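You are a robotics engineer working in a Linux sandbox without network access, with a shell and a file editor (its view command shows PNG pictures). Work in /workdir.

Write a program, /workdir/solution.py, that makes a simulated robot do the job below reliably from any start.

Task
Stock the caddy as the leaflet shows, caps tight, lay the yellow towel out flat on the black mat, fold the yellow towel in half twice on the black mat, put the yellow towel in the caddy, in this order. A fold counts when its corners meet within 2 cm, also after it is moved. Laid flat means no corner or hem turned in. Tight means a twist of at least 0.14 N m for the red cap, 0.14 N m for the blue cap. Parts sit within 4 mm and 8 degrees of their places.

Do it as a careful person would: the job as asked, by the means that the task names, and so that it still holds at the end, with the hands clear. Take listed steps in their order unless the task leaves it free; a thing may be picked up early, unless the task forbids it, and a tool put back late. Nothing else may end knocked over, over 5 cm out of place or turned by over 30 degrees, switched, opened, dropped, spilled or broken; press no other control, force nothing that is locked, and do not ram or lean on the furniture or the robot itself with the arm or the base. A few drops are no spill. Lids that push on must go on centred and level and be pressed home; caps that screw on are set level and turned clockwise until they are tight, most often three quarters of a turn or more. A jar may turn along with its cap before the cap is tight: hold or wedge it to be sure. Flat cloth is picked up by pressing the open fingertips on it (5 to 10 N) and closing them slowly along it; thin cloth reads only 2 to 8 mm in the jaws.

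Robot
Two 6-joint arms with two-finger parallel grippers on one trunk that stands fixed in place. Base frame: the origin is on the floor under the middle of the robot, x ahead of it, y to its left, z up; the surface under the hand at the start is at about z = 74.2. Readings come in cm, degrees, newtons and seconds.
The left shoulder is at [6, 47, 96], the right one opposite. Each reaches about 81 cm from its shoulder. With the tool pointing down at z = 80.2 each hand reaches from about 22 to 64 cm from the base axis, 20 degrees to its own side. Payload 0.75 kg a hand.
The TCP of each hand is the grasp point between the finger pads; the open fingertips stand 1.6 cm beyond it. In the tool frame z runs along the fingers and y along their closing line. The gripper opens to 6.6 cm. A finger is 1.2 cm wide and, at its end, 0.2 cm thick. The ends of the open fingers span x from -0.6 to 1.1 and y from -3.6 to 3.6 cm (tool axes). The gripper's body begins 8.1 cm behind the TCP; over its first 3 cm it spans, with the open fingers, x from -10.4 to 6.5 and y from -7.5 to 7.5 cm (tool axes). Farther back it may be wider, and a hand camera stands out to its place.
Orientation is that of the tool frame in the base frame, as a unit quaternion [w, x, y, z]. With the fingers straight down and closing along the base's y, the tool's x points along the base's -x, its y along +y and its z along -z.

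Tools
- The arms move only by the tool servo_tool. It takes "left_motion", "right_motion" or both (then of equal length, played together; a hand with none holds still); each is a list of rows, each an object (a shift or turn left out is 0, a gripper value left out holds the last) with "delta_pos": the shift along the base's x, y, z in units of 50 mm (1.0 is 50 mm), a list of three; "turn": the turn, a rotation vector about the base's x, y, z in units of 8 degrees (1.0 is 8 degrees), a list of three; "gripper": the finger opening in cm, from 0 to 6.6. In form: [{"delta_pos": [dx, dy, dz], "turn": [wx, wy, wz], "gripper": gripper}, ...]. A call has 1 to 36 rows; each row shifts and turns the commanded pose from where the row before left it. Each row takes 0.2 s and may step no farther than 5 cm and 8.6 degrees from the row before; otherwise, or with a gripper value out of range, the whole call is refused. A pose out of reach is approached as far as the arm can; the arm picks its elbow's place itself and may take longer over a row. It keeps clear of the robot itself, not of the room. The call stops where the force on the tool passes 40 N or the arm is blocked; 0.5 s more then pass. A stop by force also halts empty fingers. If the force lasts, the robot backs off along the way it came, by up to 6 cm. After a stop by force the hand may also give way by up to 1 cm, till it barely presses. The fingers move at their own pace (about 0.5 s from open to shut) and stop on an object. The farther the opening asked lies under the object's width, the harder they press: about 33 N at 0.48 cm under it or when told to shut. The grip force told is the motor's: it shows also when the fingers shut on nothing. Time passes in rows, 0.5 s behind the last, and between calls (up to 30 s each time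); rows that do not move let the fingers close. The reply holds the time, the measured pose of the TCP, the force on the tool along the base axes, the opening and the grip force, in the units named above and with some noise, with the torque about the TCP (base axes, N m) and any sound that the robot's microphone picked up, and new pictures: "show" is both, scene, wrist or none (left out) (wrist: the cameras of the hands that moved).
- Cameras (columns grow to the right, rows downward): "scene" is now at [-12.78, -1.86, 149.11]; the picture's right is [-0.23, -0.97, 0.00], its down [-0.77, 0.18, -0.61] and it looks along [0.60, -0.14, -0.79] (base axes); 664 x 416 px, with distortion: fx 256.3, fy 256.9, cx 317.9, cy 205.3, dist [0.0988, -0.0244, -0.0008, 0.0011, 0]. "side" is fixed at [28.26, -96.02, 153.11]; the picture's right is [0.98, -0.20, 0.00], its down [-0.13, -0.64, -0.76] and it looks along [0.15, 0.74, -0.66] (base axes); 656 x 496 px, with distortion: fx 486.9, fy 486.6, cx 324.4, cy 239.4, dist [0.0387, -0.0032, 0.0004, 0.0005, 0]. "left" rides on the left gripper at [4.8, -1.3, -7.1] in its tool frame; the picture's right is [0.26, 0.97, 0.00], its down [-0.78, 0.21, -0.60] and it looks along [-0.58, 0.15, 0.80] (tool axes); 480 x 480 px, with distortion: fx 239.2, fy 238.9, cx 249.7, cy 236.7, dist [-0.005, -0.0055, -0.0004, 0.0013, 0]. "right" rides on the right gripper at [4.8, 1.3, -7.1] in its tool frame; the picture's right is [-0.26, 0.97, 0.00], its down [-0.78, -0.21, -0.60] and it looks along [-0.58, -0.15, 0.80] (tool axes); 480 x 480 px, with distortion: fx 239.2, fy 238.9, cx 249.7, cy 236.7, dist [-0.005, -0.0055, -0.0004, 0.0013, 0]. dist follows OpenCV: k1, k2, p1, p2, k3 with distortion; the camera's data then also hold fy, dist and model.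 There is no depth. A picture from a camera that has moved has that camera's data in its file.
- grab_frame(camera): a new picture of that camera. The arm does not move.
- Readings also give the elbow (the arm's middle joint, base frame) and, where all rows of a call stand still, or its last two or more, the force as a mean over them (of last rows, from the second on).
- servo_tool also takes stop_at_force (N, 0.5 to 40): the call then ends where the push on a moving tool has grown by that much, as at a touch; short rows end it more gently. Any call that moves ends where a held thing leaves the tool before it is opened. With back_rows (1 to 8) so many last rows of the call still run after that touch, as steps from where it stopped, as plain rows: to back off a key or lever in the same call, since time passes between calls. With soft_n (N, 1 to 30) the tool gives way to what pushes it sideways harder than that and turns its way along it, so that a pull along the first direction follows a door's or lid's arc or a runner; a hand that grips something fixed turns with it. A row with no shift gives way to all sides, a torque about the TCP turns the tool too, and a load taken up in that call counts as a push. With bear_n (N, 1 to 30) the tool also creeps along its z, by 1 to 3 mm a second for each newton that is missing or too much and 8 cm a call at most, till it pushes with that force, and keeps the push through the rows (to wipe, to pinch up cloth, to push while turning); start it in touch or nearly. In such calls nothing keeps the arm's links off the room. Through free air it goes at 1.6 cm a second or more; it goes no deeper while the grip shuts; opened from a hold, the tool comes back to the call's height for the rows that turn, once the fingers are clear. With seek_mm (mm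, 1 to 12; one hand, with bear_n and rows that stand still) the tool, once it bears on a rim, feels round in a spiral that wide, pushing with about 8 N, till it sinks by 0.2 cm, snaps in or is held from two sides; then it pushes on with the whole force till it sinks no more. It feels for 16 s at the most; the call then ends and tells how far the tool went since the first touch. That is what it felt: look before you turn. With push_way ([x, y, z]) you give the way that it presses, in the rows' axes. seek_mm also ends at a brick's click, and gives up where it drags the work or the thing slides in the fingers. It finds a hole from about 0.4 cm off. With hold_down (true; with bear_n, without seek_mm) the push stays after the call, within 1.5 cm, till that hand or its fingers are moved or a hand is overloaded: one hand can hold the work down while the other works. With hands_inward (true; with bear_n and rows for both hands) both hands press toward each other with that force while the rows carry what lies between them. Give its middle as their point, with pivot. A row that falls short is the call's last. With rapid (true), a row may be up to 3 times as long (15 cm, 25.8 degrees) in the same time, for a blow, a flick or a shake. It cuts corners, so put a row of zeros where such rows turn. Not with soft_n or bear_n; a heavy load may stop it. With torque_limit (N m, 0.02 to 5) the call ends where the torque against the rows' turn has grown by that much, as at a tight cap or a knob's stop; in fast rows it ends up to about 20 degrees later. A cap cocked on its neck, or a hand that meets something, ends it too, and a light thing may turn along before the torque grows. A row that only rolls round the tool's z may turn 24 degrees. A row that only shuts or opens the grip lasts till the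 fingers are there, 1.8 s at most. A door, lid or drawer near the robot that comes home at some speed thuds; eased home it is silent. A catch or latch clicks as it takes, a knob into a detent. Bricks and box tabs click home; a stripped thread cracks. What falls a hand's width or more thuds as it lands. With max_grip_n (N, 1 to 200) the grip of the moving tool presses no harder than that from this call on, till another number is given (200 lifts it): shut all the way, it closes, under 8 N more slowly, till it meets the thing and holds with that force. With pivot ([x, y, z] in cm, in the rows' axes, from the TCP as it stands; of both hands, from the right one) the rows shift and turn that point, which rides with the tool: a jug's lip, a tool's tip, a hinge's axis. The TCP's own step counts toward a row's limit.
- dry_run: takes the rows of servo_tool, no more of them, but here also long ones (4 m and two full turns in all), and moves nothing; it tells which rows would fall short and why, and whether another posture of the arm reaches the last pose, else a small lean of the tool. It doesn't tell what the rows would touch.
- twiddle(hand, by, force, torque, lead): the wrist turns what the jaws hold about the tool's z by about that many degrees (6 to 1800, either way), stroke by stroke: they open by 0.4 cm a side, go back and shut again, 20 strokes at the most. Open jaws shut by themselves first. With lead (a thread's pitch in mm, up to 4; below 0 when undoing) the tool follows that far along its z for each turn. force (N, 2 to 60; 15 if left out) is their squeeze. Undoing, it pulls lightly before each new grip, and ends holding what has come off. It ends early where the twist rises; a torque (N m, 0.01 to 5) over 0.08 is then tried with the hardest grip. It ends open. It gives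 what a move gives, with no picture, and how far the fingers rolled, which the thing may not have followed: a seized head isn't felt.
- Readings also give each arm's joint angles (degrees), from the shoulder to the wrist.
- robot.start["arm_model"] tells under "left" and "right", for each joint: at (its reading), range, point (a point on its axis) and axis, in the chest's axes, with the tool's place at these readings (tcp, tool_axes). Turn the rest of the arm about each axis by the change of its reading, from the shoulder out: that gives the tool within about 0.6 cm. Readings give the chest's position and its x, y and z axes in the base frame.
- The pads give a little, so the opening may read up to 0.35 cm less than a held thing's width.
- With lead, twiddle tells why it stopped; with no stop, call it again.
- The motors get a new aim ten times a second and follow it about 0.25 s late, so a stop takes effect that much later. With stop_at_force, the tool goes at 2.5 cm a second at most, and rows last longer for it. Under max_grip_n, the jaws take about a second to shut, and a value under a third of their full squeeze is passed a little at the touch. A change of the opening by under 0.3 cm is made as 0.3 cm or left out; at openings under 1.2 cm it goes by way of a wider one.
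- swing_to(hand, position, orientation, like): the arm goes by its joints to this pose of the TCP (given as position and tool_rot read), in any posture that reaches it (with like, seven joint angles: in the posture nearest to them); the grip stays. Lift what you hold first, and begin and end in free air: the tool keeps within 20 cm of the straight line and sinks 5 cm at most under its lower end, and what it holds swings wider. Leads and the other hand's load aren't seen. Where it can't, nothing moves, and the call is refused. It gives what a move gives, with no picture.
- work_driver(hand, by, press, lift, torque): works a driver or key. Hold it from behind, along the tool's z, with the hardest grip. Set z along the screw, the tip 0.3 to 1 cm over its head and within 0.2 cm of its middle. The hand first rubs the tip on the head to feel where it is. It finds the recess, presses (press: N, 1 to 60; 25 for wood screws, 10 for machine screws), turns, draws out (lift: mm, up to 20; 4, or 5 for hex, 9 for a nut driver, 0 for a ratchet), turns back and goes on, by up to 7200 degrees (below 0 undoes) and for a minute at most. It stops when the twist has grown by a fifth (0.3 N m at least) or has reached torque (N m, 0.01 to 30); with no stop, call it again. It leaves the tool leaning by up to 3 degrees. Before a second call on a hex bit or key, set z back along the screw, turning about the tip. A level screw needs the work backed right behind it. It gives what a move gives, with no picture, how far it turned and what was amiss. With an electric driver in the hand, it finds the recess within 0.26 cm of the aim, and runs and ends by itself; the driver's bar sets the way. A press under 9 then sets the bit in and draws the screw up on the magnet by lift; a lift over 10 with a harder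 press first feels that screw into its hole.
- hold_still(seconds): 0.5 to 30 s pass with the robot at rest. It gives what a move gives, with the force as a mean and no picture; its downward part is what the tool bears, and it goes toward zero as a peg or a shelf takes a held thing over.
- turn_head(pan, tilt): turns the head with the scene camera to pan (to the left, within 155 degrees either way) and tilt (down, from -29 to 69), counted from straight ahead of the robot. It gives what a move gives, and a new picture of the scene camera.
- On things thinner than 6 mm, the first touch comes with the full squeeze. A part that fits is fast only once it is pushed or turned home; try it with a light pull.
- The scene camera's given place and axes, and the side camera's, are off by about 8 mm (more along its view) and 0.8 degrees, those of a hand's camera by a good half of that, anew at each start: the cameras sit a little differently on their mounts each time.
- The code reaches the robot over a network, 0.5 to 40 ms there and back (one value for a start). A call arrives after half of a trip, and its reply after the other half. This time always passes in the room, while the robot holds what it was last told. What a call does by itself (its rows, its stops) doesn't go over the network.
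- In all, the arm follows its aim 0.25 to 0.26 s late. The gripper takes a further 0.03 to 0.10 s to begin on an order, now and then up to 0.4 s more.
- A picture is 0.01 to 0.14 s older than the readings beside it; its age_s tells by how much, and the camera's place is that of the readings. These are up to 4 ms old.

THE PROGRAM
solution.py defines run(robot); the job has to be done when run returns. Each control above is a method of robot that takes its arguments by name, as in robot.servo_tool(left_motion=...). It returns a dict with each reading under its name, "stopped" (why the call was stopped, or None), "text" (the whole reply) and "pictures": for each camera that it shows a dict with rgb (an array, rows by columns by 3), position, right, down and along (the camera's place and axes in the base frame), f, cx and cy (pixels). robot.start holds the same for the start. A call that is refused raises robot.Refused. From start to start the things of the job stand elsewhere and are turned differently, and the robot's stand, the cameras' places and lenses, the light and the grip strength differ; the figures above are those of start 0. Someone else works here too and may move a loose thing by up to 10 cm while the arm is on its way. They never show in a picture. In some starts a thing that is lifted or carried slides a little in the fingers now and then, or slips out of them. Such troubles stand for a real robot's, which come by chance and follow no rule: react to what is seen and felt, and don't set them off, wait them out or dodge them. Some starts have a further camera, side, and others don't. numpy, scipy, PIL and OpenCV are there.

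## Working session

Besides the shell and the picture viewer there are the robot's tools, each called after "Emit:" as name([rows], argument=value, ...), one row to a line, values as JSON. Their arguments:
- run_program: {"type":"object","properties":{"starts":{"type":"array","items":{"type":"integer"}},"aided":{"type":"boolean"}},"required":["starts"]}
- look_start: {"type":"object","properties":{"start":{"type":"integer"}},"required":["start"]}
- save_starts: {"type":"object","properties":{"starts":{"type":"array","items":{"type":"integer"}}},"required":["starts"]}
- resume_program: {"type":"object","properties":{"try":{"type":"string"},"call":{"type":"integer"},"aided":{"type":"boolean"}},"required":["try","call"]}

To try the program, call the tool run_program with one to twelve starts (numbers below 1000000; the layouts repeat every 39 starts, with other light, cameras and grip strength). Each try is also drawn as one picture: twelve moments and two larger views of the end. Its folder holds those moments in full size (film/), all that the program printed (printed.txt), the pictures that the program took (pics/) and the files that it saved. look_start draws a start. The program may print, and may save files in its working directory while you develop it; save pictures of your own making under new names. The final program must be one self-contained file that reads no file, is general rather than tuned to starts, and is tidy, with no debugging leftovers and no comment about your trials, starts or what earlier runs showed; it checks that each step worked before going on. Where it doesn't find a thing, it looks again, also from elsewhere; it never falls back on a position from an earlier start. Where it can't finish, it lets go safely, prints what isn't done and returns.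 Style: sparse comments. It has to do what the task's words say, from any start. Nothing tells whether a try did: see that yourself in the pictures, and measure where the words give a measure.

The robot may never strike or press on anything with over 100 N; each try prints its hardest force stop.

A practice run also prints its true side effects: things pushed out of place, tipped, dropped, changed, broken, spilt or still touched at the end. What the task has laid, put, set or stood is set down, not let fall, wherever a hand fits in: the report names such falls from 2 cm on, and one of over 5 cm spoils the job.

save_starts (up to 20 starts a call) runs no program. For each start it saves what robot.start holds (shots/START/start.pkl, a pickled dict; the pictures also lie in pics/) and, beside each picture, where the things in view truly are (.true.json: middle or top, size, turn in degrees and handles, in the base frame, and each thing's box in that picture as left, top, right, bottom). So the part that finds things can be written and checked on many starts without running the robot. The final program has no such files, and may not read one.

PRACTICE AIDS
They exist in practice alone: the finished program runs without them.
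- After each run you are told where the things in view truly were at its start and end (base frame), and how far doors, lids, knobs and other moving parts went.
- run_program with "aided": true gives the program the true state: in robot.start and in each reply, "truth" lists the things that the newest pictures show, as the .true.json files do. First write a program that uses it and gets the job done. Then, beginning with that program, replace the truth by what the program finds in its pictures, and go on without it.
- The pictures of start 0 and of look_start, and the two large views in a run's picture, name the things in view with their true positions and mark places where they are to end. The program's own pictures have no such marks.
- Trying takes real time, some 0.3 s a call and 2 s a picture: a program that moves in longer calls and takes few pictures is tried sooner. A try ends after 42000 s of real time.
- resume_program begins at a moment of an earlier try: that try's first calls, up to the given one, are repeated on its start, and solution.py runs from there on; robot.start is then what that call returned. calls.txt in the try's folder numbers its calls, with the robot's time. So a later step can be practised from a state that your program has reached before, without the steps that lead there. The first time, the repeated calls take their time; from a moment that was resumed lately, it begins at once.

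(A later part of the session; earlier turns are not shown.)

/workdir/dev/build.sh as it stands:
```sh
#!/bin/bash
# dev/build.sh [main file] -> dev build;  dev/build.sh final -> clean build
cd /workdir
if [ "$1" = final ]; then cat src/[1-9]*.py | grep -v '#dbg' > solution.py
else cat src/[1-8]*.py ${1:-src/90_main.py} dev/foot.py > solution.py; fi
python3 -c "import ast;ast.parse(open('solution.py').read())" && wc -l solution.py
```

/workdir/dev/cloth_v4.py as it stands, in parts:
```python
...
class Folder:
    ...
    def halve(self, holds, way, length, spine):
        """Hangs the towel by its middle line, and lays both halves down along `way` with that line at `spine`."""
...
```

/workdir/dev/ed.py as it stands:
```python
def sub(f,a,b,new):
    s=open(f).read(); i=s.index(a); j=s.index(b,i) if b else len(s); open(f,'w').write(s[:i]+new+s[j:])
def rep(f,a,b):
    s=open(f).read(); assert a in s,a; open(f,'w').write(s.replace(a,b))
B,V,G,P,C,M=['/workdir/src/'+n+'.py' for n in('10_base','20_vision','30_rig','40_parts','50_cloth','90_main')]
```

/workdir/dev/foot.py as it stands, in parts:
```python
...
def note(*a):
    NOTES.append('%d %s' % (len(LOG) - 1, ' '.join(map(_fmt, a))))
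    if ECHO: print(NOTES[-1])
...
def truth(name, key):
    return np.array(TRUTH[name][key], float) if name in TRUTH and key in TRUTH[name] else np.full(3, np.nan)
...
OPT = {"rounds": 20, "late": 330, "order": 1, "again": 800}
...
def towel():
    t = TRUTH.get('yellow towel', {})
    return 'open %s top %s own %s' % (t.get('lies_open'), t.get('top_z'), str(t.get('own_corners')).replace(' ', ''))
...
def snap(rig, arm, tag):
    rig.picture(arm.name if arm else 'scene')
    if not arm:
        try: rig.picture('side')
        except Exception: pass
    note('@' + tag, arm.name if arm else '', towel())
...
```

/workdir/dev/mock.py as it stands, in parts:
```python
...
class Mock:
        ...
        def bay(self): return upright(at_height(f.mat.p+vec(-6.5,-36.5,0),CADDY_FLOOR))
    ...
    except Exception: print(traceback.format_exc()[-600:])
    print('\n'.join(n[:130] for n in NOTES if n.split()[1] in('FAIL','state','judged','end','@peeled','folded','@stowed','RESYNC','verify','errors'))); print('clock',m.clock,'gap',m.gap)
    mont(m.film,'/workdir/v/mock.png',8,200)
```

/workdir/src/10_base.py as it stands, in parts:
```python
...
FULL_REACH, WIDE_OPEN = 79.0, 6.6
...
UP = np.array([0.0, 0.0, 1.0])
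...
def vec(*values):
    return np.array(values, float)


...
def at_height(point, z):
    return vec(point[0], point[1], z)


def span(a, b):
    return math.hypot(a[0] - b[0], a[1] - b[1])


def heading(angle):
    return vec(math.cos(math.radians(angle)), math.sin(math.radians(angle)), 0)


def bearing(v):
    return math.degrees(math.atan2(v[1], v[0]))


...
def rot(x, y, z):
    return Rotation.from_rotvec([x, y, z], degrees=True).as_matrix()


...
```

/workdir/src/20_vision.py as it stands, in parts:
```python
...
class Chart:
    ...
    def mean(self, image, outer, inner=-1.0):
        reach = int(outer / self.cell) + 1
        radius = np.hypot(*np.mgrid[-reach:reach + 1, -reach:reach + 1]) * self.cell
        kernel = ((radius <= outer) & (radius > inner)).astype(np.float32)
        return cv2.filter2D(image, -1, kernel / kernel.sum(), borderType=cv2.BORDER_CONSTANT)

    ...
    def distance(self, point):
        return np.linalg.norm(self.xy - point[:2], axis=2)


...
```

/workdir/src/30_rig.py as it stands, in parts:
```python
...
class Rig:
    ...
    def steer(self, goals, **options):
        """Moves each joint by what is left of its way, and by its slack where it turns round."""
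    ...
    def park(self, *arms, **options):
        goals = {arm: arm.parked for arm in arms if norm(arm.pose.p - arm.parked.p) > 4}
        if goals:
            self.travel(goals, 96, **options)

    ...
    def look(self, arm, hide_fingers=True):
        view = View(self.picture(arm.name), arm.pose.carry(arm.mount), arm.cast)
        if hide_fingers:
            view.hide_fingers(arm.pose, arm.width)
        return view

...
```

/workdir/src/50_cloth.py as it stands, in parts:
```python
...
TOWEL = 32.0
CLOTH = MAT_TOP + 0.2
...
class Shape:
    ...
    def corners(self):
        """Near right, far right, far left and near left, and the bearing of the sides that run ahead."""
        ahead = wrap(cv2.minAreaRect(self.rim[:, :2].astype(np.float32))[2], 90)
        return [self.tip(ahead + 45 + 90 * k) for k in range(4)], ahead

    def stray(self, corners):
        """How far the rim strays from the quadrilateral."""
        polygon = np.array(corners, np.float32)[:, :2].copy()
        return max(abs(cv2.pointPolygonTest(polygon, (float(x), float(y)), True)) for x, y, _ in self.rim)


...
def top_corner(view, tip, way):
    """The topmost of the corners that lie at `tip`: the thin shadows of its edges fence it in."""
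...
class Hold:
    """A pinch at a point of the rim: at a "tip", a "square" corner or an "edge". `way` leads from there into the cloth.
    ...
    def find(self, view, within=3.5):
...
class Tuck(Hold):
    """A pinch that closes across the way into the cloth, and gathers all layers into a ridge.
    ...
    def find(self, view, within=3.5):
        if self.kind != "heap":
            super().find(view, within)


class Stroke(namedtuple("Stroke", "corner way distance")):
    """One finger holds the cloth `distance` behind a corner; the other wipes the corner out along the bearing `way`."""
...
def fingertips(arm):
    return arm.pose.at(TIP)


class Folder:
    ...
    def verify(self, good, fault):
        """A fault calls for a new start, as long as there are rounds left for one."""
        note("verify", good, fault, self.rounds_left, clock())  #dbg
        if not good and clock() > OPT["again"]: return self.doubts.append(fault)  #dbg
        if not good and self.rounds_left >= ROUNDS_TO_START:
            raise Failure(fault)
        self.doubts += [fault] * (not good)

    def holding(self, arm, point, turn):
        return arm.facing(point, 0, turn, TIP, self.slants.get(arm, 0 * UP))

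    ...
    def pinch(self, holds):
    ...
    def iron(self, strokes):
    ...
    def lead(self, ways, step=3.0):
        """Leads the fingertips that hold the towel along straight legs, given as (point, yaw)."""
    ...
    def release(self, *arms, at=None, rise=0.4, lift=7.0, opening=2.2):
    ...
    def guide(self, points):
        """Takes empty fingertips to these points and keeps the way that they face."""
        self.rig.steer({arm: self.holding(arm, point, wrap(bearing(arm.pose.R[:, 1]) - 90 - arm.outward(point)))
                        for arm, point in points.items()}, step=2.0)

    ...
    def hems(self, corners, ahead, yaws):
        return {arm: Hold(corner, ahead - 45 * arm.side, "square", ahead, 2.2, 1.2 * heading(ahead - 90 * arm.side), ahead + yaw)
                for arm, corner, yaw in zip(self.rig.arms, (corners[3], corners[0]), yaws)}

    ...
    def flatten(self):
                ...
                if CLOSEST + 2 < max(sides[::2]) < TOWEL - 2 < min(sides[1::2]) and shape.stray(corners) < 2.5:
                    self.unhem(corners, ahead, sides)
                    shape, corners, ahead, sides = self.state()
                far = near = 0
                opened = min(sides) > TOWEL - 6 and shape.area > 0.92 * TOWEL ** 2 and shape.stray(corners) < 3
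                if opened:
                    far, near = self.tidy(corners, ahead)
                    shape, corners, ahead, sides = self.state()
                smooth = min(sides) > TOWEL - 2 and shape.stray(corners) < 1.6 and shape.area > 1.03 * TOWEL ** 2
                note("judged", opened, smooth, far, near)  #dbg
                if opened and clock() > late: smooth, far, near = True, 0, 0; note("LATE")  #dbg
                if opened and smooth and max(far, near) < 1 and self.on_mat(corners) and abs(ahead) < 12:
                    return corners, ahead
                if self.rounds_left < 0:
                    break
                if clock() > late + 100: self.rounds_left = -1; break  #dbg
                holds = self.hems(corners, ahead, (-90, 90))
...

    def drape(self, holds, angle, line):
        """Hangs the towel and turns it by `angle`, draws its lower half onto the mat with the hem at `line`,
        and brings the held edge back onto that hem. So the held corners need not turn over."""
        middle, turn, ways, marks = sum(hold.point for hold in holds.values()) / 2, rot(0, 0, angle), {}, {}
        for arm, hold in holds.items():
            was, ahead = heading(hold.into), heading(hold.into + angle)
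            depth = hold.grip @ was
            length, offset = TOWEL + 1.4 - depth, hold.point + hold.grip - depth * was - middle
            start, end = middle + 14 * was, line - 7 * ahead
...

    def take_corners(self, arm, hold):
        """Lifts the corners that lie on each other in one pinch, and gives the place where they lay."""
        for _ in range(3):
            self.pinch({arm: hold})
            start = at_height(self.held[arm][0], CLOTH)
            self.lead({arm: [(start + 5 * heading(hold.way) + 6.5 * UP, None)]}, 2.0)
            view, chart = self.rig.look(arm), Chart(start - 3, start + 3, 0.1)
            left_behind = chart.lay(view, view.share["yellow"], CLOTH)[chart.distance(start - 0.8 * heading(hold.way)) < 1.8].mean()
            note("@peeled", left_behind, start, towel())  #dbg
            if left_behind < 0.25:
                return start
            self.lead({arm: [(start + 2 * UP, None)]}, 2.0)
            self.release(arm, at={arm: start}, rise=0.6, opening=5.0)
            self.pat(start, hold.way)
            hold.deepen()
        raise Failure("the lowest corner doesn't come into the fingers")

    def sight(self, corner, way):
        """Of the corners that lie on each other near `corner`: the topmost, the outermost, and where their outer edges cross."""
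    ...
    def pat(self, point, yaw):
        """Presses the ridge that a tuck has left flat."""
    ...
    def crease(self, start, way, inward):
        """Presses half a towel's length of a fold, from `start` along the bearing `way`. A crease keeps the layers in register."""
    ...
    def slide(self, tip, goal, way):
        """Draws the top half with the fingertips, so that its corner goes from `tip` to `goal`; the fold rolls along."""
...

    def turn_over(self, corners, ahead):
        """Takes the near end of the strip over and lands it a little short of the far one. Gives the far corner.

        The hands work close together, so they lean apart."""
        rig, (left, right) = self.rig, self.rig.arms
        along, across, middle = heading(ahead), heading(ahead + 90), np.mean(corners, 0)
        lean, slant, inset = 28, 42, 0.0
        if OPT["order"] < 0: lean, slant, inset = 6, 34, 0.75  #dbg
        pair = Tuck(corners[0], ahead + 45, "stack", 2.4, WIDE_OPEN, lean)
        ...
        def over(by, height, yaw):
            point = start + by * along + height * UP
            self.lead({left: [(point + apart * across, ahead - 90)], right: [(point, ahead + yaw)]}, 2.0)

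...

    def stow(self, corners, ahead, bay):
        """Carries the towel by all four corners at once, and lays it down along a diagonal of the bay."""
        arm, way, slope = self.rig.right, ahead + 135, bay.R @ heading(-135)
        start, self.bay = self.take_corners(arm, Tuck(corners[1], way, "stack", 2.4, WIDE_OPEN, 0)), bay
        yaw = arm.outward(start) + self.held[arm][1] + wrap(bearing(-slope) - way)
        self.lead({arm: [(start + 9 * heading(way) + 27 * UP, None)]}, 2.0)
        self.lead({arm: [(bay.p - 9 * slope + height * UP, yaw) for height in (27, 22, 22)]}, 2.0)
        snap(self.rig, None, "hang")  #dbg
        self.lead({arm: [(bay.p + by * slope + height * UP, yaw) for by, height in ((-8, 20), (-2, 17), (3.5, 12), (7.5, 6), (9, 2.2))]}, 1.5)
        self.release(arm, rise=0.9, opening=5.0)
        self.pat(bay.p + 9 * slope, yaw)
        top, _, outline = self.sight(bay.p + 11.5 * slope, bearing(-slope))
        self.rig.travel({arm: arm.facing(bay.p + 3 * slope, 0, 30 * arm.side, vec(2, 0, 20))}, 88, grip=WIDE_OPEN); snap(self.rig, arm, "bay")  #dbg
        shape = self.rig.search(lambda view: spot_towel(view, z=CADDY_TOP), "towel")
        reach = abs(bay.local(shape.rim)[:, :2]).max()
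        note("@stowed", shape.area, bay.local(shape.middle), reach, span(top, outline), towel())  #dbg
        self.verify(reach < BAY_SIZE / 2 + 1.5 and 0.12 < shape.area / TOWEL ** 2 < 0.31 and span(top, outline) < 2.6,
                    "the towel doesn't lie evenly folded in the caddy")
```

```bash
cd /workdir; cat > /tmp/ed2.py <<'E'
exec(open('/workdir/dev/ed.py').read())
s=open(C).read()
a=s.index('    def drape(self, holds'); b=s.index('    def take_corners')
s=s[:a]+'''    def drape(self, grips, middle, ahead, angle, line, length):
        """Hangs the towel from each hand's (offset, yaw), turns it by `angle`, draws its lower half onto the mat with
        the hem at `line`, and brings the held edge back toward that hem. So the held corners need not turn over."""
        was, way, ways = heading(ahead), heading(ahead + angle), {}
        start, end = middle + 14 * was, line - 7 * way
        legs = [(-7, length + 3)] * 3 + [(-6, length - 0.5), (3, length - 3), (11, length - 6.5), (22, 16.5),
                                         (20, 12), (15, 12), (7.5, 6)]
        for arm, (offset, yaw) in grips.items():
            ways[arm] = [(middle + offset + 6 * was + 14 * UP, yaw)]
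            ways[arm] += [(start + (end - start) * k + rot(0, 0, k * angle) @ offset + (length + 3) * UP, yaw + k * angle)
                          for k in (0, 0.25, 0.5, 0.75)]
            ways[arm] += [(line + rot(0, 0, angle) @ offset + by * way + height * UP, yaw + angle) for by, height in legs]
        self.lead({arm: stops[:8] for arm, stops in ways.items()}, 3.0)
        snap(self.rig, None, "hang")  #dbg
        self.lead({arm: stops[8:13] for arm, stops in ways.items()}, 2.0)
        snap(self.rig, None, "drawn")  #dbg
        self.lead({arm: stops[13:] for arm, stops in ways.items()}, 2.0)
        snap(self.rig, None, "over")  #dbg

    def fold_once(self, corners, ahead):
        """Leaves a strip that runs ahead, with the corners on its right."""
        holds, across = self.hems(corners, ahead, (-90, -90)), heading(ahead + 90)
        self.pinch(holds)
        self.layered = True
        first, second = (hold.point for hold in holds.values())
        middle, line = (first + second) / 2, vec(max(self.near + 20, 46.5), min(self.mat.p[1] + 5.5, -17), CLOTH)
        grips = {arm: (hold.point - middle + (hold.grip @ across) * across, hold.yaw) for arm, hold in holds.items()}
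        self.drape(grips, middle, ahead, 90 - ahead, line, TOWEL - 0.8)
        near, far = (Hold(line + vec(0.8, -2.6, 0) + rot(0, 0, 90 - ahead) @ (hold.point - middle), hold.way + 90 - ahead, "square")
                     for hold in holds.values())
        near.find(self.rig.look(self.rig.left), 4.5)
        far.find(self.rig.look(self.rig.right), 4.5)
        turn = rot(0, 0, bearing(near.point - far.point) - bearing(first - second))
        ends = {arm: (near.point + far.point) / 2 + turn @ (hold.point + hold.grip - 0.3 * heading(ahead) - middle) for arm, hold in holds.items()}
        note("ends", *ends.values())  #dbg
        self.lead({arm: [(at_height(end, CLOTH + 2.2), 0)] for arm, end in ends.items()}, 1.5)
        self.release(*holds, at=ends, rise=0.9, lift=5.0)
        self.rig.park(self.rig.left)
        for mark, inset, way in ((far, -0.8, -75), (near, 0.8, -105)):
            self.iron({self.rig.right: Stroke(mark.point + vec(inset, 0, 0), way, 4.2)})
            goal, top = mark.point + vec(0, 0.5, 0), top_corner(self.rig.look(self.rig.right), mark.point, mark.way)
            note("@first", top - goal, top, towel())  #dbg
            if abs(top[1] - goal[1]) > 1.0:
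                self.slide(top, vec(top[0], goal[1], CLOTH), mark.way)
                top = self.sight(mark.point, mark.way)[0]
                note("@first", top - goal, top, towel())  #dbg
            self.verify(span(top, goal) < 2.0, "the corners of the first fold don't meet")

'''+s[b:]
a=s.index('    def turn_over(self'); b=s.index('    def stow(self')
s=s[:a]+'''    def halve(self, corners, ahead):
        """Drapes the strip, so that its near corners come to lie on the other two. Gives the place of those.

        The hands work close together, so they lean apart."""
        rig, (left, right) = self.rig, self.rig.arms
        along, across = heading(ahead), heading(ahead + 90)
        pair = Tuck(corners[0], ahead + 45, "stack", 2.4, WIDE_OPEN)
        spine = Hold(corners[3], ahead - 45, "tip", ahead, 2.4, -1.0 * across, ahead - 90, 33, 0.25)
        start = self.take_corners(right, pair)
        self.slants[right] = 34 * across
        self.lead({right: [(start + 3 * UP, ahead + 45)]})
        rig.steer({right: self.holding(right, *self.held[right])})
        snap(self.rig, right, "leant")  #dbg
        self.pinch({left: spine})
        self.slants[left] = -self.slants[right]
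        apart = max((spine.point + spine.grip - start) @ across - 0.5, 10.5)
        line = vec(max(self.near + 11, 37), start[1] + 1.5, CLOTH)
        middle = start
        for again in range(3):
            self.drape({left: (apart * across, ahead - 90), right: (0 * UP, ahead + 45)}, middle, ahead, -ahead, line, TOWEL - 1.6)
            self.lead({left: [(self.held[left][0], None)], right: [(self.held[right][0], 95)]})
            snap(rig, left, "lower"); snap(rig, right, "lower")  #dbg
            low = sorted(truth("yellow towel", "own_corners").tolist(), key=lambda c: c[2])[:2]  #dbg
            note("pair", vec(*low[1]) - low[0], low)  #dbg
            if span(*low) < 1.5 or again == OPT["rehang"]: break  #dbg
            middle = line + 2 * along
        mark = Hold(line + vec(-2.6, -2.0, 0), 45, "square")
        mark.find(rig.look(right), 4.5)
        end = mark.point + rot(0, 0, -ahead) @ pair.grip + vec(0.3, 0, 0)
        note("@end", mark.point, pair.grip, end, apart, towel())  #dbg
        self.lead({left: [(end + vec(0.7, apart, 3.2), -90)], right: [(end + 3.2 * UP, 45)]}, 1.5)
        self.release(left, rise=1.6, lift=5.0)
        self.guide({left: fingertips(left) + vec(0, 10, 4)})
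        rig.park(left)
        self.slants = {}
        self.lead({right: [(end + 2.8 * UP, 45)]}, 1.5)
        self.release(right, at={right: end}, rise=1.2, opening=5.0)
        self.pat(end, 45)
        return mark.point

    def fold_again(self, corners, ahead):
        """Leaves a square with all four corners at its near right."""
        for by in (0, TOWEL / 2):
            self.crease(corners[3] + by * heading(ahead), ahead, ahead - 90)
        self.pat(corners[1] + 1.5 * heading(ahead + 135), ahead + 45)
        snap(self.rig, self.rig.right, "creased")  #dbg
        lower = self.halve(corners, ahead)
        top, _, outline = self.sight(lower, 45)
        goal = lower + vec(0.4, 0.2, 0)
        for _ in range(2):
            if 1.2 < span(top, outline) < 5 and 1.0 < span(top, goal):
                self.slide(top, goal, 45)
                top, _, outline = self.sight(lower, 45)
        note("errors", span(top, goal), span(top, outline))  #dbg
        self.verify(span(top, goal) < 1.5 and span(top, outline) < 1.9, "the corners of the second fold don't meet")

'''+s[b:]
open(C,'w').write(s)
rep(C,'arm, way, slope = self.rig.right, ahead + 135, bay.R','arm, way, slope = self.rig.right, ahead + 45, bay.R')
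rep(C,'Tuck(corners[1], way, "stack", 2.4, WIDE_OPEN, 0)','Tuck(corners[0], way, "stack", 2.4, WIDE_OPEN, 0)')
rep(C,'shape.stray(corners) < 1.6 and','shape.stray(corners) < 1.75 and')
rep(C,'[chart.distance(start - 0.8 * heading(hold.way)) < 1.8].mean()','[chart.distance(start - 0.8 * heading(hold.way)) < 2.0].mean()')
rep(C,'if left_behind < 0.25:','if left_behind < 0.04:')
E
python3 /tmp/ed2.py; sed -i 's/^OPT = .*/OPT = {"rounds": 20, "late": 260, "order": 1, "again": 0, "rehang": 2}/' dev/foot.py; sed -i "s/'verify','errors'/'verify','errors','pair','@end'/" dev/mock.py; dev/build.sh; grep -h "@peeled" runs/059*/notes.txt runs/051*/notes.txt | awk '{print $3}' | sort -n | uniq -c | tr '\n' ' '
(timeout 550 python3 dev/mock.py 44.5 -8 1 late=140 lax=1 again=0 rehang=1 2>&1 | tail -16) & (timeout 550 python3 dev/mock.py 49.5 -18 1 late=220 lax=1 again=0 rehang=0 2>&1 | tail -14 > /tmp/m2.txt); wait; echo ------; cat /tmp/m2.txt
```

```text
1863 solution.py
     29 0.00       1 0.05       1 0.11       1 0.12       1 0.18       1 0.44       1 0.55       1 0.60       2 0.70       1 0.83       1 0.91       1 0.99 215 state 995.75 0.00 [30.75 32.75 31.00 32.75] 2.75 True 267.30 [26.25 -23.50] [59.00 -23.50] [59.00 7.50] [26.25 7.25]
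215 judged True False 0.10 0.21
259 verify True the corners of the first fold don't meet 16 315.60
279 verify True the corners of the first fold don't meet 16 335.90
281 state 526.19 0.89 [15.25 31.51 14.92 33.75] 1.39 True 339.40 [31.00 -17.50] [62.50 -16.75] [64.75 -2.00] [31.00 -2.25]
328 @peeled 0.00 [32.51 -15.90 74.40] open None top 81.3 own [[59.4,-13.9,74.4],[62.5,-16.6,74.4],[35.1,-14.8,81.3],[34.4,-14.4,78
351 pair [-0.60 3.20 0.00] [[37.8, -13.5, 74.4], [37.2, -10.3, 74.4]]
360 pair [-0.60 3.20 0.00] [[37.8, -13.5, 74.4], [37.2, -10.3, 74.4]]
361 @end [38.00 -13.80 74.40] [1.51 1.60 0.00] [39.84 -12.23 74.40] 10.50 open None top 82.6 own [[37.8,-13.5,74.4],[37.2,-10.3,74
387 errors 1.67 0.64
387 verify False the corners of the second fold don't meet 16 456.00
389 state 314.19 0.00 [17.86 17.25 17.25 15.01] 2.00 True 459.90 [37.00 -15.25] [54.25 -15.25] [54.00 2.00] [39.00 2.50]
402 @peeled 0.00 [38.72 -13.03 74.40] open None top 81.9 own [[42.0,-9.1,81.1],[37.2,-10.3,74.4],[40.3,-11.2,80.4],[39.8,-10.5,81.
426 @stowed 383.31 [-2.43 1.77 0.00] 19.00 3.48 open None top 78.5 own [[30.2,-48.2,74.5],[39.7,-29.6,74.4],[29.8,-54.6,74.4],[20.
426 verify False the towel doesn't lie evenly folded in the caddy 16 502.60
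clock 502.59999999981676 gap (np.float64(1.332369607859481), array([33.01, -5.2 , 79.61]), array([ 32.73, -16.62,  78.85]))
------
236 judged True False 0.07 0.16
278 verify True the corners of the first fold don't meet 16 343.60
289 verify True the corners of the first fold don't meet 16 353.30
291 state 501.69 5.03 [14.50 33.86 14.29 33.09] 1.42 True 356.80 [34.25 -17.00] [68.00 -14.25] [67.00 0.00] [34.00 -2.50]
333 @peeled 0.00 [36.34 -15.07 74.40] open None top 81.3 own [[66.6,-13.0,74.4],[64.6,-13.4,74.4],[37.3,-13.4,79.7],[37.0,-12.3,81
356 pair [0.60 -3.50 0.00] [[39.7, -9.4, 74.4], [40.3, -12.9, 74.4]]
357 @end [40.50 -13.17 74.40] [1.89 1.93 0.00] [42.85 -11.42 74.40] 10.50 open None top 82.6 own [[39.7,-9.4,74.4],[40.3,-12.9,74.
385 errors 1.61 0.44
385 verify False the corners of the second fold don't meet 16 455.50
387 state 320.00 0.00 [17.84 17.25 16.51 16.05] 2.10 True 459.40 [39.75 -14.75] [57.00 -14.75] [57.50 1.75] [41.50 3.00]
400 @peeled 0.00 [41.94 -12.17 74.40] open None top 83.0 own [[39.7,-9.4,74.4],[43.3,-10.0,80.2],[43.9,-10.7,83.0],[44.9,-11.3,81.
424 @stowed 360.12 [-1.31 2.07 0.00] 17.25 5.88 open None top 78.9 own [[45.2,-39.0,74.4],[37.2,-62.4,75.2],[33.5,-62.5,74.4],[36.
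424 verify False the towel doesn't lie evenly folded in the caddy 16 503.70
clock 503.69999999981576 gap (np.float64(1.1905513944432198), array([34.22, -0.03, 96.01]), array([62.38, -0.24, 95.62]))
```

```bash
cd /workdir; python3 - <<'E'
exec(open('/workdir/dev/ed.py').read())
rep(C,'heading(hold.way)) < 2.0].mean()','heading(hold.way)) < 1.8].mean()')
rep(C,'if left_behind < 0.04:','if left_behind < 0.03:')
rep(C,'line + vec(-2.6, -2.0, 0), 45','line + vec(-1.4, -1.2, 0), 45')
E
dev/build.sh; cp src/50_cloth.py dev/cloth_v16.py
```

```text
1863 solution.py
```

Emit:
run_program(starts=[2,3,4,5,7,8,9,12,21,27,29,30], aided=true)

```text
start 2: the program ran to its end; ended at 855 s after 687 calls; force stops 0; side effects: none; picture: runs/060_start2/film.png
truly, at the start (base frame, cm): red sample bottle middle [35.7, 6.2, 78.4], turned -46.0 degrees; blue sample bottle middle [30.8, 28.3, 78.3], turned 47.0 degrees; red cap middle [38.0, 15.9, 74.8], turned 95.0 degrees; blue cap middle [29.0, 15.9, 74.8], turned -155.0 degrees; yellow towel middle [56.4, 17.7, 76.0], its own corners [[50.1, 17.0, 74.1], [53.8, 6.1, 74.1], [60.0, 9.1, 74.9], [57.8, 31.3, 74.1]], 22% lying open; black mat top [44.5, -18.0, 74.2], turned -90.0 degrees; caddy top [38.0, -54.5, 74.4], turned -90.0 degrees
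truly, at the end (base frame, cm): red sample bottle middle [52.7, -48.6, 78.7], turned 52.0 degrees; blue sample bottle middle [52.7, -60.3, 78.7], turned 108.0 degrees; red cap middle [52.7, -48.6, 82.5], turned -175.0 degrees; blue cap middle [52.7, -60.3, 82.5], turned -75.0 degrees; yellow towel middle [37.8, -52.5, 76.0], its own corners [[29.7, -57.7, 74.5], [32.3, -62.7, 75.3], [30.2, -60.1, 74.5], [32.9, -52.8, 74.5]], 22% lying open; black mat top [44.5, -18.0, 74.2], turned -90.0 degrees; caddy top [38.2, -54.5, 74.4], turned -90.0 degrees; caddy middle [41.7, -54.5, 75.8], turned -90.0 degrees
Done.

start 3: the program ran to its end; ended at 651 s after 492 calls; force stops 0; side effects: none; picture: runs/060_start3/film.png
truly, at the start (base frame, cm): red sample bottle middle [33.5, 22.6, 78.3], turned 60.0 degrees; blue sample bottle middle [42.2, 11.7, 78.3], turned 65.0 degrees; red cap middle [25.9, 15.7, 74.8], turned -158.0 degrees; blue cap middle [40.7, 34.8, 74.8], turned -97.0 degrees; yellow towel middle [56.2, 18.2, 75.9], its own corners [[49.7, 17.5, 74.1], [51.1, 6.1, 74.1], [60.5, 9.9, 75.0], [56.0, 30.6, 74.2]], 23% lying open; black mat top [44.5, -18.0, 74.2], turned -90.0 degrees; caddy top [38.0, -54.5, 74.4], turned -90.0 degrees
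truly, at the end (base frame, cm): red sample bottle middle [52.8, -48.6, 78.7], turned 142.0 degrees; blue sample bottle middle [52.7, -60.3, 78.7], turned 148.0 degrees; red cap middle [52.8, -48.6, 82.5], turned -55.0 degrees; blue cap middle [52.7, -60.3, 82.5], turned -41.0 degrees; yellow towel middle [49.5, -9.2, 74.5], its own corners [[35.4, -19.3, 74.3], [33.6, -18.9, 75.0], [65.8, -15.0, 74.7], [67.1, -13.1, 74.2]], 51% lying open; black mat top [44.5, -18.0, 74.2], turned -90.0 degrees; caddy top [38.2, -54.5, 74.4], turned -90.0 degrees; caddy middle [41.7, -54.5, 75.8], turned -90.0 degrees
Not done: laying out, folding and stowing the towel (the fold is not even).

start 4: the program ran to its end; ended at 813 s after 635 calls; force stops 0; side effects: none; picture: runs/060_start4/film.png
truly, at the start (base frame, cm): red sample bottle middle [33.3, 25.0, 78.3], turned 37.0 degrees; blue sample bottle middle [41.6, 32.3, 78.3], turned -90.0 degrees; red cap middle [46.0, 18.0, 74.8], turned -131.0 degrees; blue cap middle [33.6, 36.6, 74.8], turned -18.0 degrees; yellow towel middle [57.4, 28.3, 76.0], its own corners [[51.9, 26.6, 74.1], [56.5, 15.9, 74.7], [59.7, 19.6, 74.9], [55.7, 43.0, 75.0]], 19% lying open; black mat top [44.5, -8.0, 74.2], turned -90.0 degrees; caddy top [38.0, -44.5, 74.4], turned -90.0 degrees
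truly, at the end (base frame, cm): red sample bottle middle [52.7, -38.7, 78.7], turned 173.0 degrees; blue sample bottle middle [52.7, -50.3, 78.7], turned -9.0 degrees; red cap middle [52.7, -38.7, 82.5], turned -12.0 degrees; blue cap middle [52.7, -50.3, 82.5], turned 62.0 degrees; yellow towel middle [41.5, -33.1, 76.4], its own corners [[31.1, -50.0, 76.7], [39.0, -30.9, 74.1], [47.1, -20.6, 74.3], [39.6, -31.8, 75.3]], 30% lying open; black mat top [44.5, -8.0, 74.2], turned -90.0 degrees; caddy top [38.2, -44.5, 74.4], turned -90.0 degrees; caddy middle [41.7, -44.5, 75.8], turned -90.0 degrees
Not done: the corners of the second fold don't meet; the towel doesn't lie evenly folded in the caddy.

start 5: the program ran to its end; ended at 709 s after 520 calls; force stops 0; side effects: none; picture: runs/060_start5/film.png
truly, at the start (base frame, cm): red sample bottle middle [30.6, 12.4, 78.3], turned 79.0 degrees; blue sample bottle middle [36.7, 20.4, 78.3], turned -44.0 degrees; red cap middle [39.5, 11.3, 74.8], turned -114.0 degrees; blue cap middle [38.3, 32.0, 74.8], turned -3.0 degrees; yellow towel middle [58.5, 22.6, 76.0], its own corners [[52.6, 23.1, 74.1], [54.1, 11.5, 74.1], [55.0, 14.3, 77.4], [60.0, 36.5, 74.1]], 21% lying open; black mat top [44.5, -18.0, 74.2], turned -90.0 degrees; caddy top [38.0, -54.5, 74.4], turned -90.0 degrees; caddy middle [41.5, -54.5, 75.8], turned -90.0 degrees
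truly, at the end (base frame, cm): red sample bottle middle [52.7, -48.7, 78.7], turned -163.0 degrees; blue sample bottle middle [52.7, -60.3, 78.7], turned 53.0 degrees; red cap middle [52.7, -48.7, 82.5], turned -6.0 degrees; blue cap middle [52.7, -60.3, 82.5], turned 72.0 degrees; yellow towel middle [49.0, -0.1, 74.4], its own corners [[65.0, 13.2, 74.1], [34.2, 14.7, 75.6], [33.5, -17.3, 74.3], [65.3, -13.4, 74.9]], 90% lying open; black mat top [44.5, -18.0, 74.2], turned -90.0 degrees; caddy top [38.2, -54.5, 74.4], turned -90.0 degrees; caddy middle [41.7, -54.5, 75.8], turned -90.0 degrees
Not done: laying out, folding and stowing the towel (the towel doesn't come to lie flat).

start 7: the program ran to its end; ended at 828 s after 647 calls; force stops 0; side effects: none; picture: runs/060_start7/film.png
truly, at the start (base frame, cm): red sample bottle middle [34.0, 21.8, 78.3], turned -52.0 degrees; blue sample bottle middle [38.0, 33.0, 78.3], turned 41.0 degrees; red cap middle [49.2, 35.0, 74.8], turned 146.0 degrees; blue cap middle [43.6, 23.7, 74.8], turned -166.0 degrees; yellow towel middle [60.9, 28.4, 76.2], its own corners [[54.8, 28.2, 74.1], [56.4, 17.8, 74.1], [58.9, 20.5, 75.8], [63.0, 41.9, 74.1]], 19% lying open; black mat top [49.5, -8.0, 74.2], turned -90.0 degrees; caddy top [43.0, -44.5, 74.4], turned -90.0 degrees
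truly, at the end (base frame, cm): red sample bottle middle [57.7, -38.6, 78.7], turned 78.0 degrees; blue sample bottle middle [57.7, -50.2, 78.7], turned 129.0 degrees; red cap middle [57.7, -38.6, 82.5], turned -110.0 degrees; blue cap middle [57.7, -50.2, 82.5], turned -72.0 degrees; yellow towel middle [50.5, -14.5, 74.9], its own corners [[45.6, -26.6, 74.3], [42.6, -17.5, 75.2], [44.1, -17.8, 75.0], [44.5, -19.5, 75.2]], 29% lying open; black mat top [49.5, -8.0, 74.2], turned -90.0 degrees; caddy top [43.2, -44.5, 74.4], turned -90.0 degrees; caddy middle [46.7, -44.5, 75.8], turned -90.0 degrees
Not done: laying out, folding and stowing the towel (the fold is not even).

start 8: the program ran to its end; ended at 811 s after 626 calls; force stops 0; side effects: none; picture: runs/060_start8/film.png
truly, at the start (base frame, cm): red sample bottle middle [36.5, 0.7, 78.4], turned 18.0 degrees; blue sample bottle middle [35.2, 7.9, 78.3], turned 170.0 degrees; red cap middle [38.9, 21.9, 74.8], turned -73.0 degrees; blue cap middle [28.2, 10.4, 74.8], turned 176.0 degrees; yellow towel middle [52.5, 14.6, 76.3], its own corners [[46.6, 14.2, 74.1], [47.8, 3.9, 74.1], [52.8, 5.5, 76.4], [52.8, 26.1, 76.3]], 17% lying open; black mat top [44.5, -23.0, 74.2], turned -90.0 degrees; caddy top [38.0, -59.5, 74.4], turned -90.0 degrees; caddy middle [41.5, -59.5, 75.8], turned -90.0 degrees
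truly, at the end (base frame, cm): red sample bottle middle [52.8, -53.7, 78.7], turned 137.0 degrees; blue sample bottle middle [52.7, -65.4, 78.7], turned -97.0 degrees; red cap middle [52.8, -53.7, 82.5], turned 12.0 degrees; blue cap middle [52.7, -65.4, 82.5], turned -85.0 degrees; yellow towel middle [42.2, -47.3, 76.1], its own corners [[45.5, -27.1, 74.3], [43.6, -48.1, 74.6], [31.0, -66.7, 74.8], [38.7, -42.8, 74.3]], 33% lying open; black mat top [44.5, -23.0, 74.2], turned -90.0 degrees; caddy top [38.2, -59.5, 74.4], turned -90.0 degrees; caddy middle [41.7, -59.6, 75.8], turned -90.0 degrees
Not done: the corners of the second fold don't meet; the towel doesn't lie evenly folded in the caddy.

start 9: the program ran to its end; ended at 941 s after 749 calls; force stops 0; side effects: none; picture: runs/060_start9/film.png
truly, at the start (base frame, cm): red sample bottle middle [31.4, 10.2, 78.3], turned -56.0 degrees; blue sample bottle middle [40.1, 16.4, 78.3], turned 40.0 degrees; red cap middle [44.0, 3.6, 74.8], turned 65.0 degrees; blue cap middle [33.0, 25.2, 74.8], turned 99.0 degrees; yellow towel middle [57.4, 14.1, 76.0], its own corners [[52.2, 10.6, 74.1], [59.9, 2.1, 74.1], [60.4, 5.7, 76.0], [53.8, 27.7, 74.1]], 20% lying open; black mat top [44.5, -23.0, 74.2], turned -90.0 degrees; caddy top [38.0, -59.5, 74.4], turned -90.0 degrees
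truly, at the end (base frame, cm): red sample bottle middle [52.7, -53.8, 78.7], turned 66.0 degrees; blue sample bottle middle [52.7, -65.3, 78.7], turned 126.0 degrees; red cap middle [52.7, -53.8, 82.5], turned -179.0 degrees; blue cap middle [52.7, -65.3, 82.5], turned -175.0 degrees; yellow towel middle [41.6, -53.8, 76.6], its own corners [[49.5, -48.0, 74.6], [31.9, -66.5, 74.5], [32.3, -67.0, 77.1], [53.4, -45.7, 77.2]], 29% lying open; black mat top [44.5, -23.0, 74.2], turned -90.0 degrees; caddy top [38.2, -59.5, 74.4], turned -90.0 degrees; caddy middle [41.7, -59.5, 75.8], turned -90.0 degrees
Not done: the corners of the second fold don't meet; the towel doesn't lie evenly folded in the caddy.

start 12: the program ran to its end; ended at 790 s after 622 calls; force stops 0; side effects: none; picture: runs/060_start12/film.png
truly, at the start (base frame, cm): red sample bottle middle [37.9, 13.8, 78.3], turned -33.0 degrees; blue sample bottle middle [36.9, 23.5, 78.3], turned -19.0 degrees; red cap middle [26.9, 14.1, 74.8], turned 46.0 degrees; blue cap middle [45.5, 8.1, 74.8], turned -168.0 degrees; yellow towel middle [59.1, 20.9, 76.0], its own corners [[52.9, 22.0, 74.1], [53.7, 11.3, 74.1], [56.6, 12.4, 75.0], [63.5, 33.5, 75.5]], 19% lying open; black mat top [44.5, -18.0, 74.2], turned -90.0 degrees; caddy top [38.0, -54.5, 74.4], turned -90.0 degrees; caddy middle [41.5, -54.5, 75.8], turned -90.0 degrees
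truly, at the end (base frame, cm): red sample bottle middle [52.7, -48.7, 78.7], turned 63.0 degrees; blue sample bottle middle [52.7, -60.2, 78.7], turned 46.0 degrees; red cap middle [52.7, -48.7, 82.5], turned 155.0 degrees; blue cap middle [52.7, -60.2, 82.5], turned -96.0 degrees; yellow towel middle [47.5, -13.9, 75.2], its own corners [[38.2, -19.0, 75.3], [41.1, -12.1, 75.0], [39.0, -16.7, 74.5], [39.2, -19.4, 76.0]], 20% lying open; black mat top [44.5, -18.0, 74.2], turned -90.0 degrees; caddy top [38.2, -54.5, 74.4], turned -90.0 degrees; caddy middle [41.7, -54.5, 75.8], turned -90.0 degrees
Not done: laying out, folding and stowing the towel (the fold is not even).

start 21: the program ran to its end; ended at 925 s after 728 calls; force stops 0; side effects: none; picture: runs/060_start21/film.png
truly, at the start (base frame, cm): red sample bottle middle [33.8, 22.6, 78.3], turned 19.0 degrees; blue sample bottle middle [32.0, 39.9, 78.3], turned -73.0 degrees; red cap middle [26.0, 33.1, 74.8], turned 6.0 degrees; blue cap middle [44.0, 20.8, 74.8], turned -55.0 degrees; yellow towel middle [57.2, 34.0, 76.1], its own corners [[50.6, 33.2, 74.1], [52.0, 23.6, 74.1], [56.3, 24.8, 76.2], [59.0, 46.8, 74.1]], 19% lying open; black mat top [44.5, -8.0, 74.2], turned -90.0 degrees; caddy top [38.0, -44.5, 74.4], turned -90.0 degrees
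truly, at the end (base frame, cm): red sample bottle middle [52.7, -38.6, 78.7], turned 139.0 degrees; blue sample bottle middle [52.7, -50.2, 78.7], turned 17.0 degrees; red cap middle [52.7, -38.6, 82.5], turned 121.0 degrees; blue cap middle [52.7, -50.2, 82.5], turned 55.0 degrees; yellow towel middle [36.5, -43.2, 75.9], its own corners [[32.1, -52.1, 74.8], [31.6, -50.2, 74.7], [31.1, -50.4, 74.5], [32.8, -51.4, 74.5]], 20% lying open; black mat top [44.5, -8.0, 74.2], turned -90.0 degrees; caddy top [38.2, -44.4, 74.4], turned -90.0 degrees; caddy middle [41.7, -44.5, 75.8], turned -90.0 degrees
Not done: the corners of the second fold don't meet.

start 27: the program ran to its end; ended at 910 s after 728 calls; force stops 0; side effects: none; picture: runs/060_start27/film.png
truly, at the start (base frame, cm): red sample bottle middle [41.4, 20.5, 78.3], turned -48.0 degrees; blue sample bottle middle [28.3, 37.1, 78.3], turned -22.0 degrees; red cap middle [39.0, 41.6, 74.8], turned 138.0 degrees; blue cap middle [28.1, 18.9, 74.8], turned 165.0 degrees; yellow towel middle [52.6, 31.1, 76.2], its own corners [[46.6, 30.0, 74.1], [52.2, 20.9, 74.1], [54.8, 21.6, 76.7], [52.8, 44.8, 74.2]], 21% lying open; black mat top [44.5, -8.0, 74.2], turned -90.0 degrees; caddy top [38.0, -44.5, 74.4], turned -90.0 degrees
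truly, at the end (base frame, cm): red sample bottle middle [52.7, -38.6, 78.7], turned 59.0 degrees; blue sample bottle middle [52.7, -50.2, 78.7], turned 53.0 degrees; red cap middle [52.7, -38.6, 82.5], turned -143.0 degrees; blue cap middle [52.7, -50.2, 82.5], turned -89.0 degrees; yellow towel middle [37.8, -44.3, 75.9], its own corners [[29.5, -49.4, 74.5], [33.1, -52.1, 75.3], [30.3, -51.8, 74.7], [32.0, -50.6, 75.3]], 22% lying open; black mat top [44.5, -8.0, 74.2], turned -90.0 degrees; caddy top [38.2, -44.4, 74.4], turned -90.0 degrees; caddy middle [41.7, -44.4, 75.8], turned -90.0 degrees
Done.

start 29: the program ran to its end; ended at 832 s after 669 calls; force stops 0; side effects: none; picture: runs/060_start29/film.png
truly, at the start (base frame, cm): red sample bottle middle [40.6, 25.3, 78.3], turned -116.0 degrees; blue sample bottle middle [45.6, 16.3, 78.3], turned -52.0 degrees; red cap middle [32.1, 23.6, 74.8], turned 5.0 degrees; blue cap middle [48.9, 30.6, 74.8], turned -177.0 degrees; yellow towel middle [61.1, 24.3, 76.0], its own corners [[55.3, 22.7, 74.1], [58.9, 12.2, 74.2], [62.5, 15.3, 76.3], [61.2, 38.6, 74.1]], 21% lying open; black mat top [49.5, -13.0, 74.2], turned -90.0 degrees; caddy top [43.0, -49.5, 74.4], turned -90.0 degrees
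truly, at the end (base frame, cm): red sample bottle middle [57.8, -43.6, 78.7], turned -33.0 degrees; blue sample bottle middle [57.7, -55.3, 78.7], turned 50.0 degrees; red cap middle [57.8, -43.6, 82.5], turned 102.0 degrees; blue cap middle [57.7, -55.3, 82.5], turned -91.0 degrees; yellow towel middle [43.0, -51.5, 76.1], its own corners [[37.8, -56.3, 74.5], [37.0, -57.4, 74.5], [37.0, -55.4, 74.5], [33.9, -54.8, 74.5]], 18% lying open; black mat top [49.5, -13.0, 74.2], turned -90.0 degrees; caddy top [43.2, -49.5, 74.4], turned -90.0 degrees; caddy middle [46.7, -49.5, 75.8], turned -90.0 degrees
Not done: the corners of the second fold don't meet.

start 30: the program ran to its end; ended at 929 s after 751 calls; force stops 0; side effects: none; picture: runs/060_start30/film.png
truly, at the start (base frame, cm): red sample bottle middle [32.4, 17.9, 78.3], turned 18.0 degrees; blue sample bottle middle [48.4, 21.6, 78.3], turned -91.0 degrees; red cap middle [47.8, 33.6, 74.8], turned -41.0 degrees; blue cap middle [46.8, 14.6, 74.8], turned -1.0 degrees; yellow towel middle [60.2, 26.8, 76.2], its own corners [[54.6, 24.3, 74.1], [61.6, 16.4, 74.1], [60.1, 19.1, 79.0], [62.0, 41.2, 75.0]], 19% lying open; black mat top [49.5, -13.0, 74.2], turned -90.0 degrees; caddy top [43.0, -49.5, 74.4], turned -90.0 degrees
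truly, at the end (base frame, cm): red sample bottle middle [57.8, -43.6, 78.7], turned 121.0 degrees; blue sample bottle middle [57.7, -55.3, 78.7], turned 19.0 degrees; red cap middle [57.8, -43.6, 82.5], turned 32.0 degrees; blue cap middle [57.7, -55.3, 82.5], turned 88.0 degrees; yellow towel middle [46.2, -44.2, 76.0], its own corners [[37.3, -57.0, 74.8], [36.7, -57.6, 75.8], [44.0, -36.6, 74.1], [44.7, -34.4, 74.3]], 27% lying open; black mat top [49.5, -13.0, 74.2], turned -90.0 degrees; caddy top [43.2, -49.5, 74.4], turned -90.0 degrees; caddy middle [46.7, -49.5, 75.8], turned -90.0 degrees
Not done: the corners of the second fold don't meet; the towel doesn't lie evenly folded in the caddy.
```

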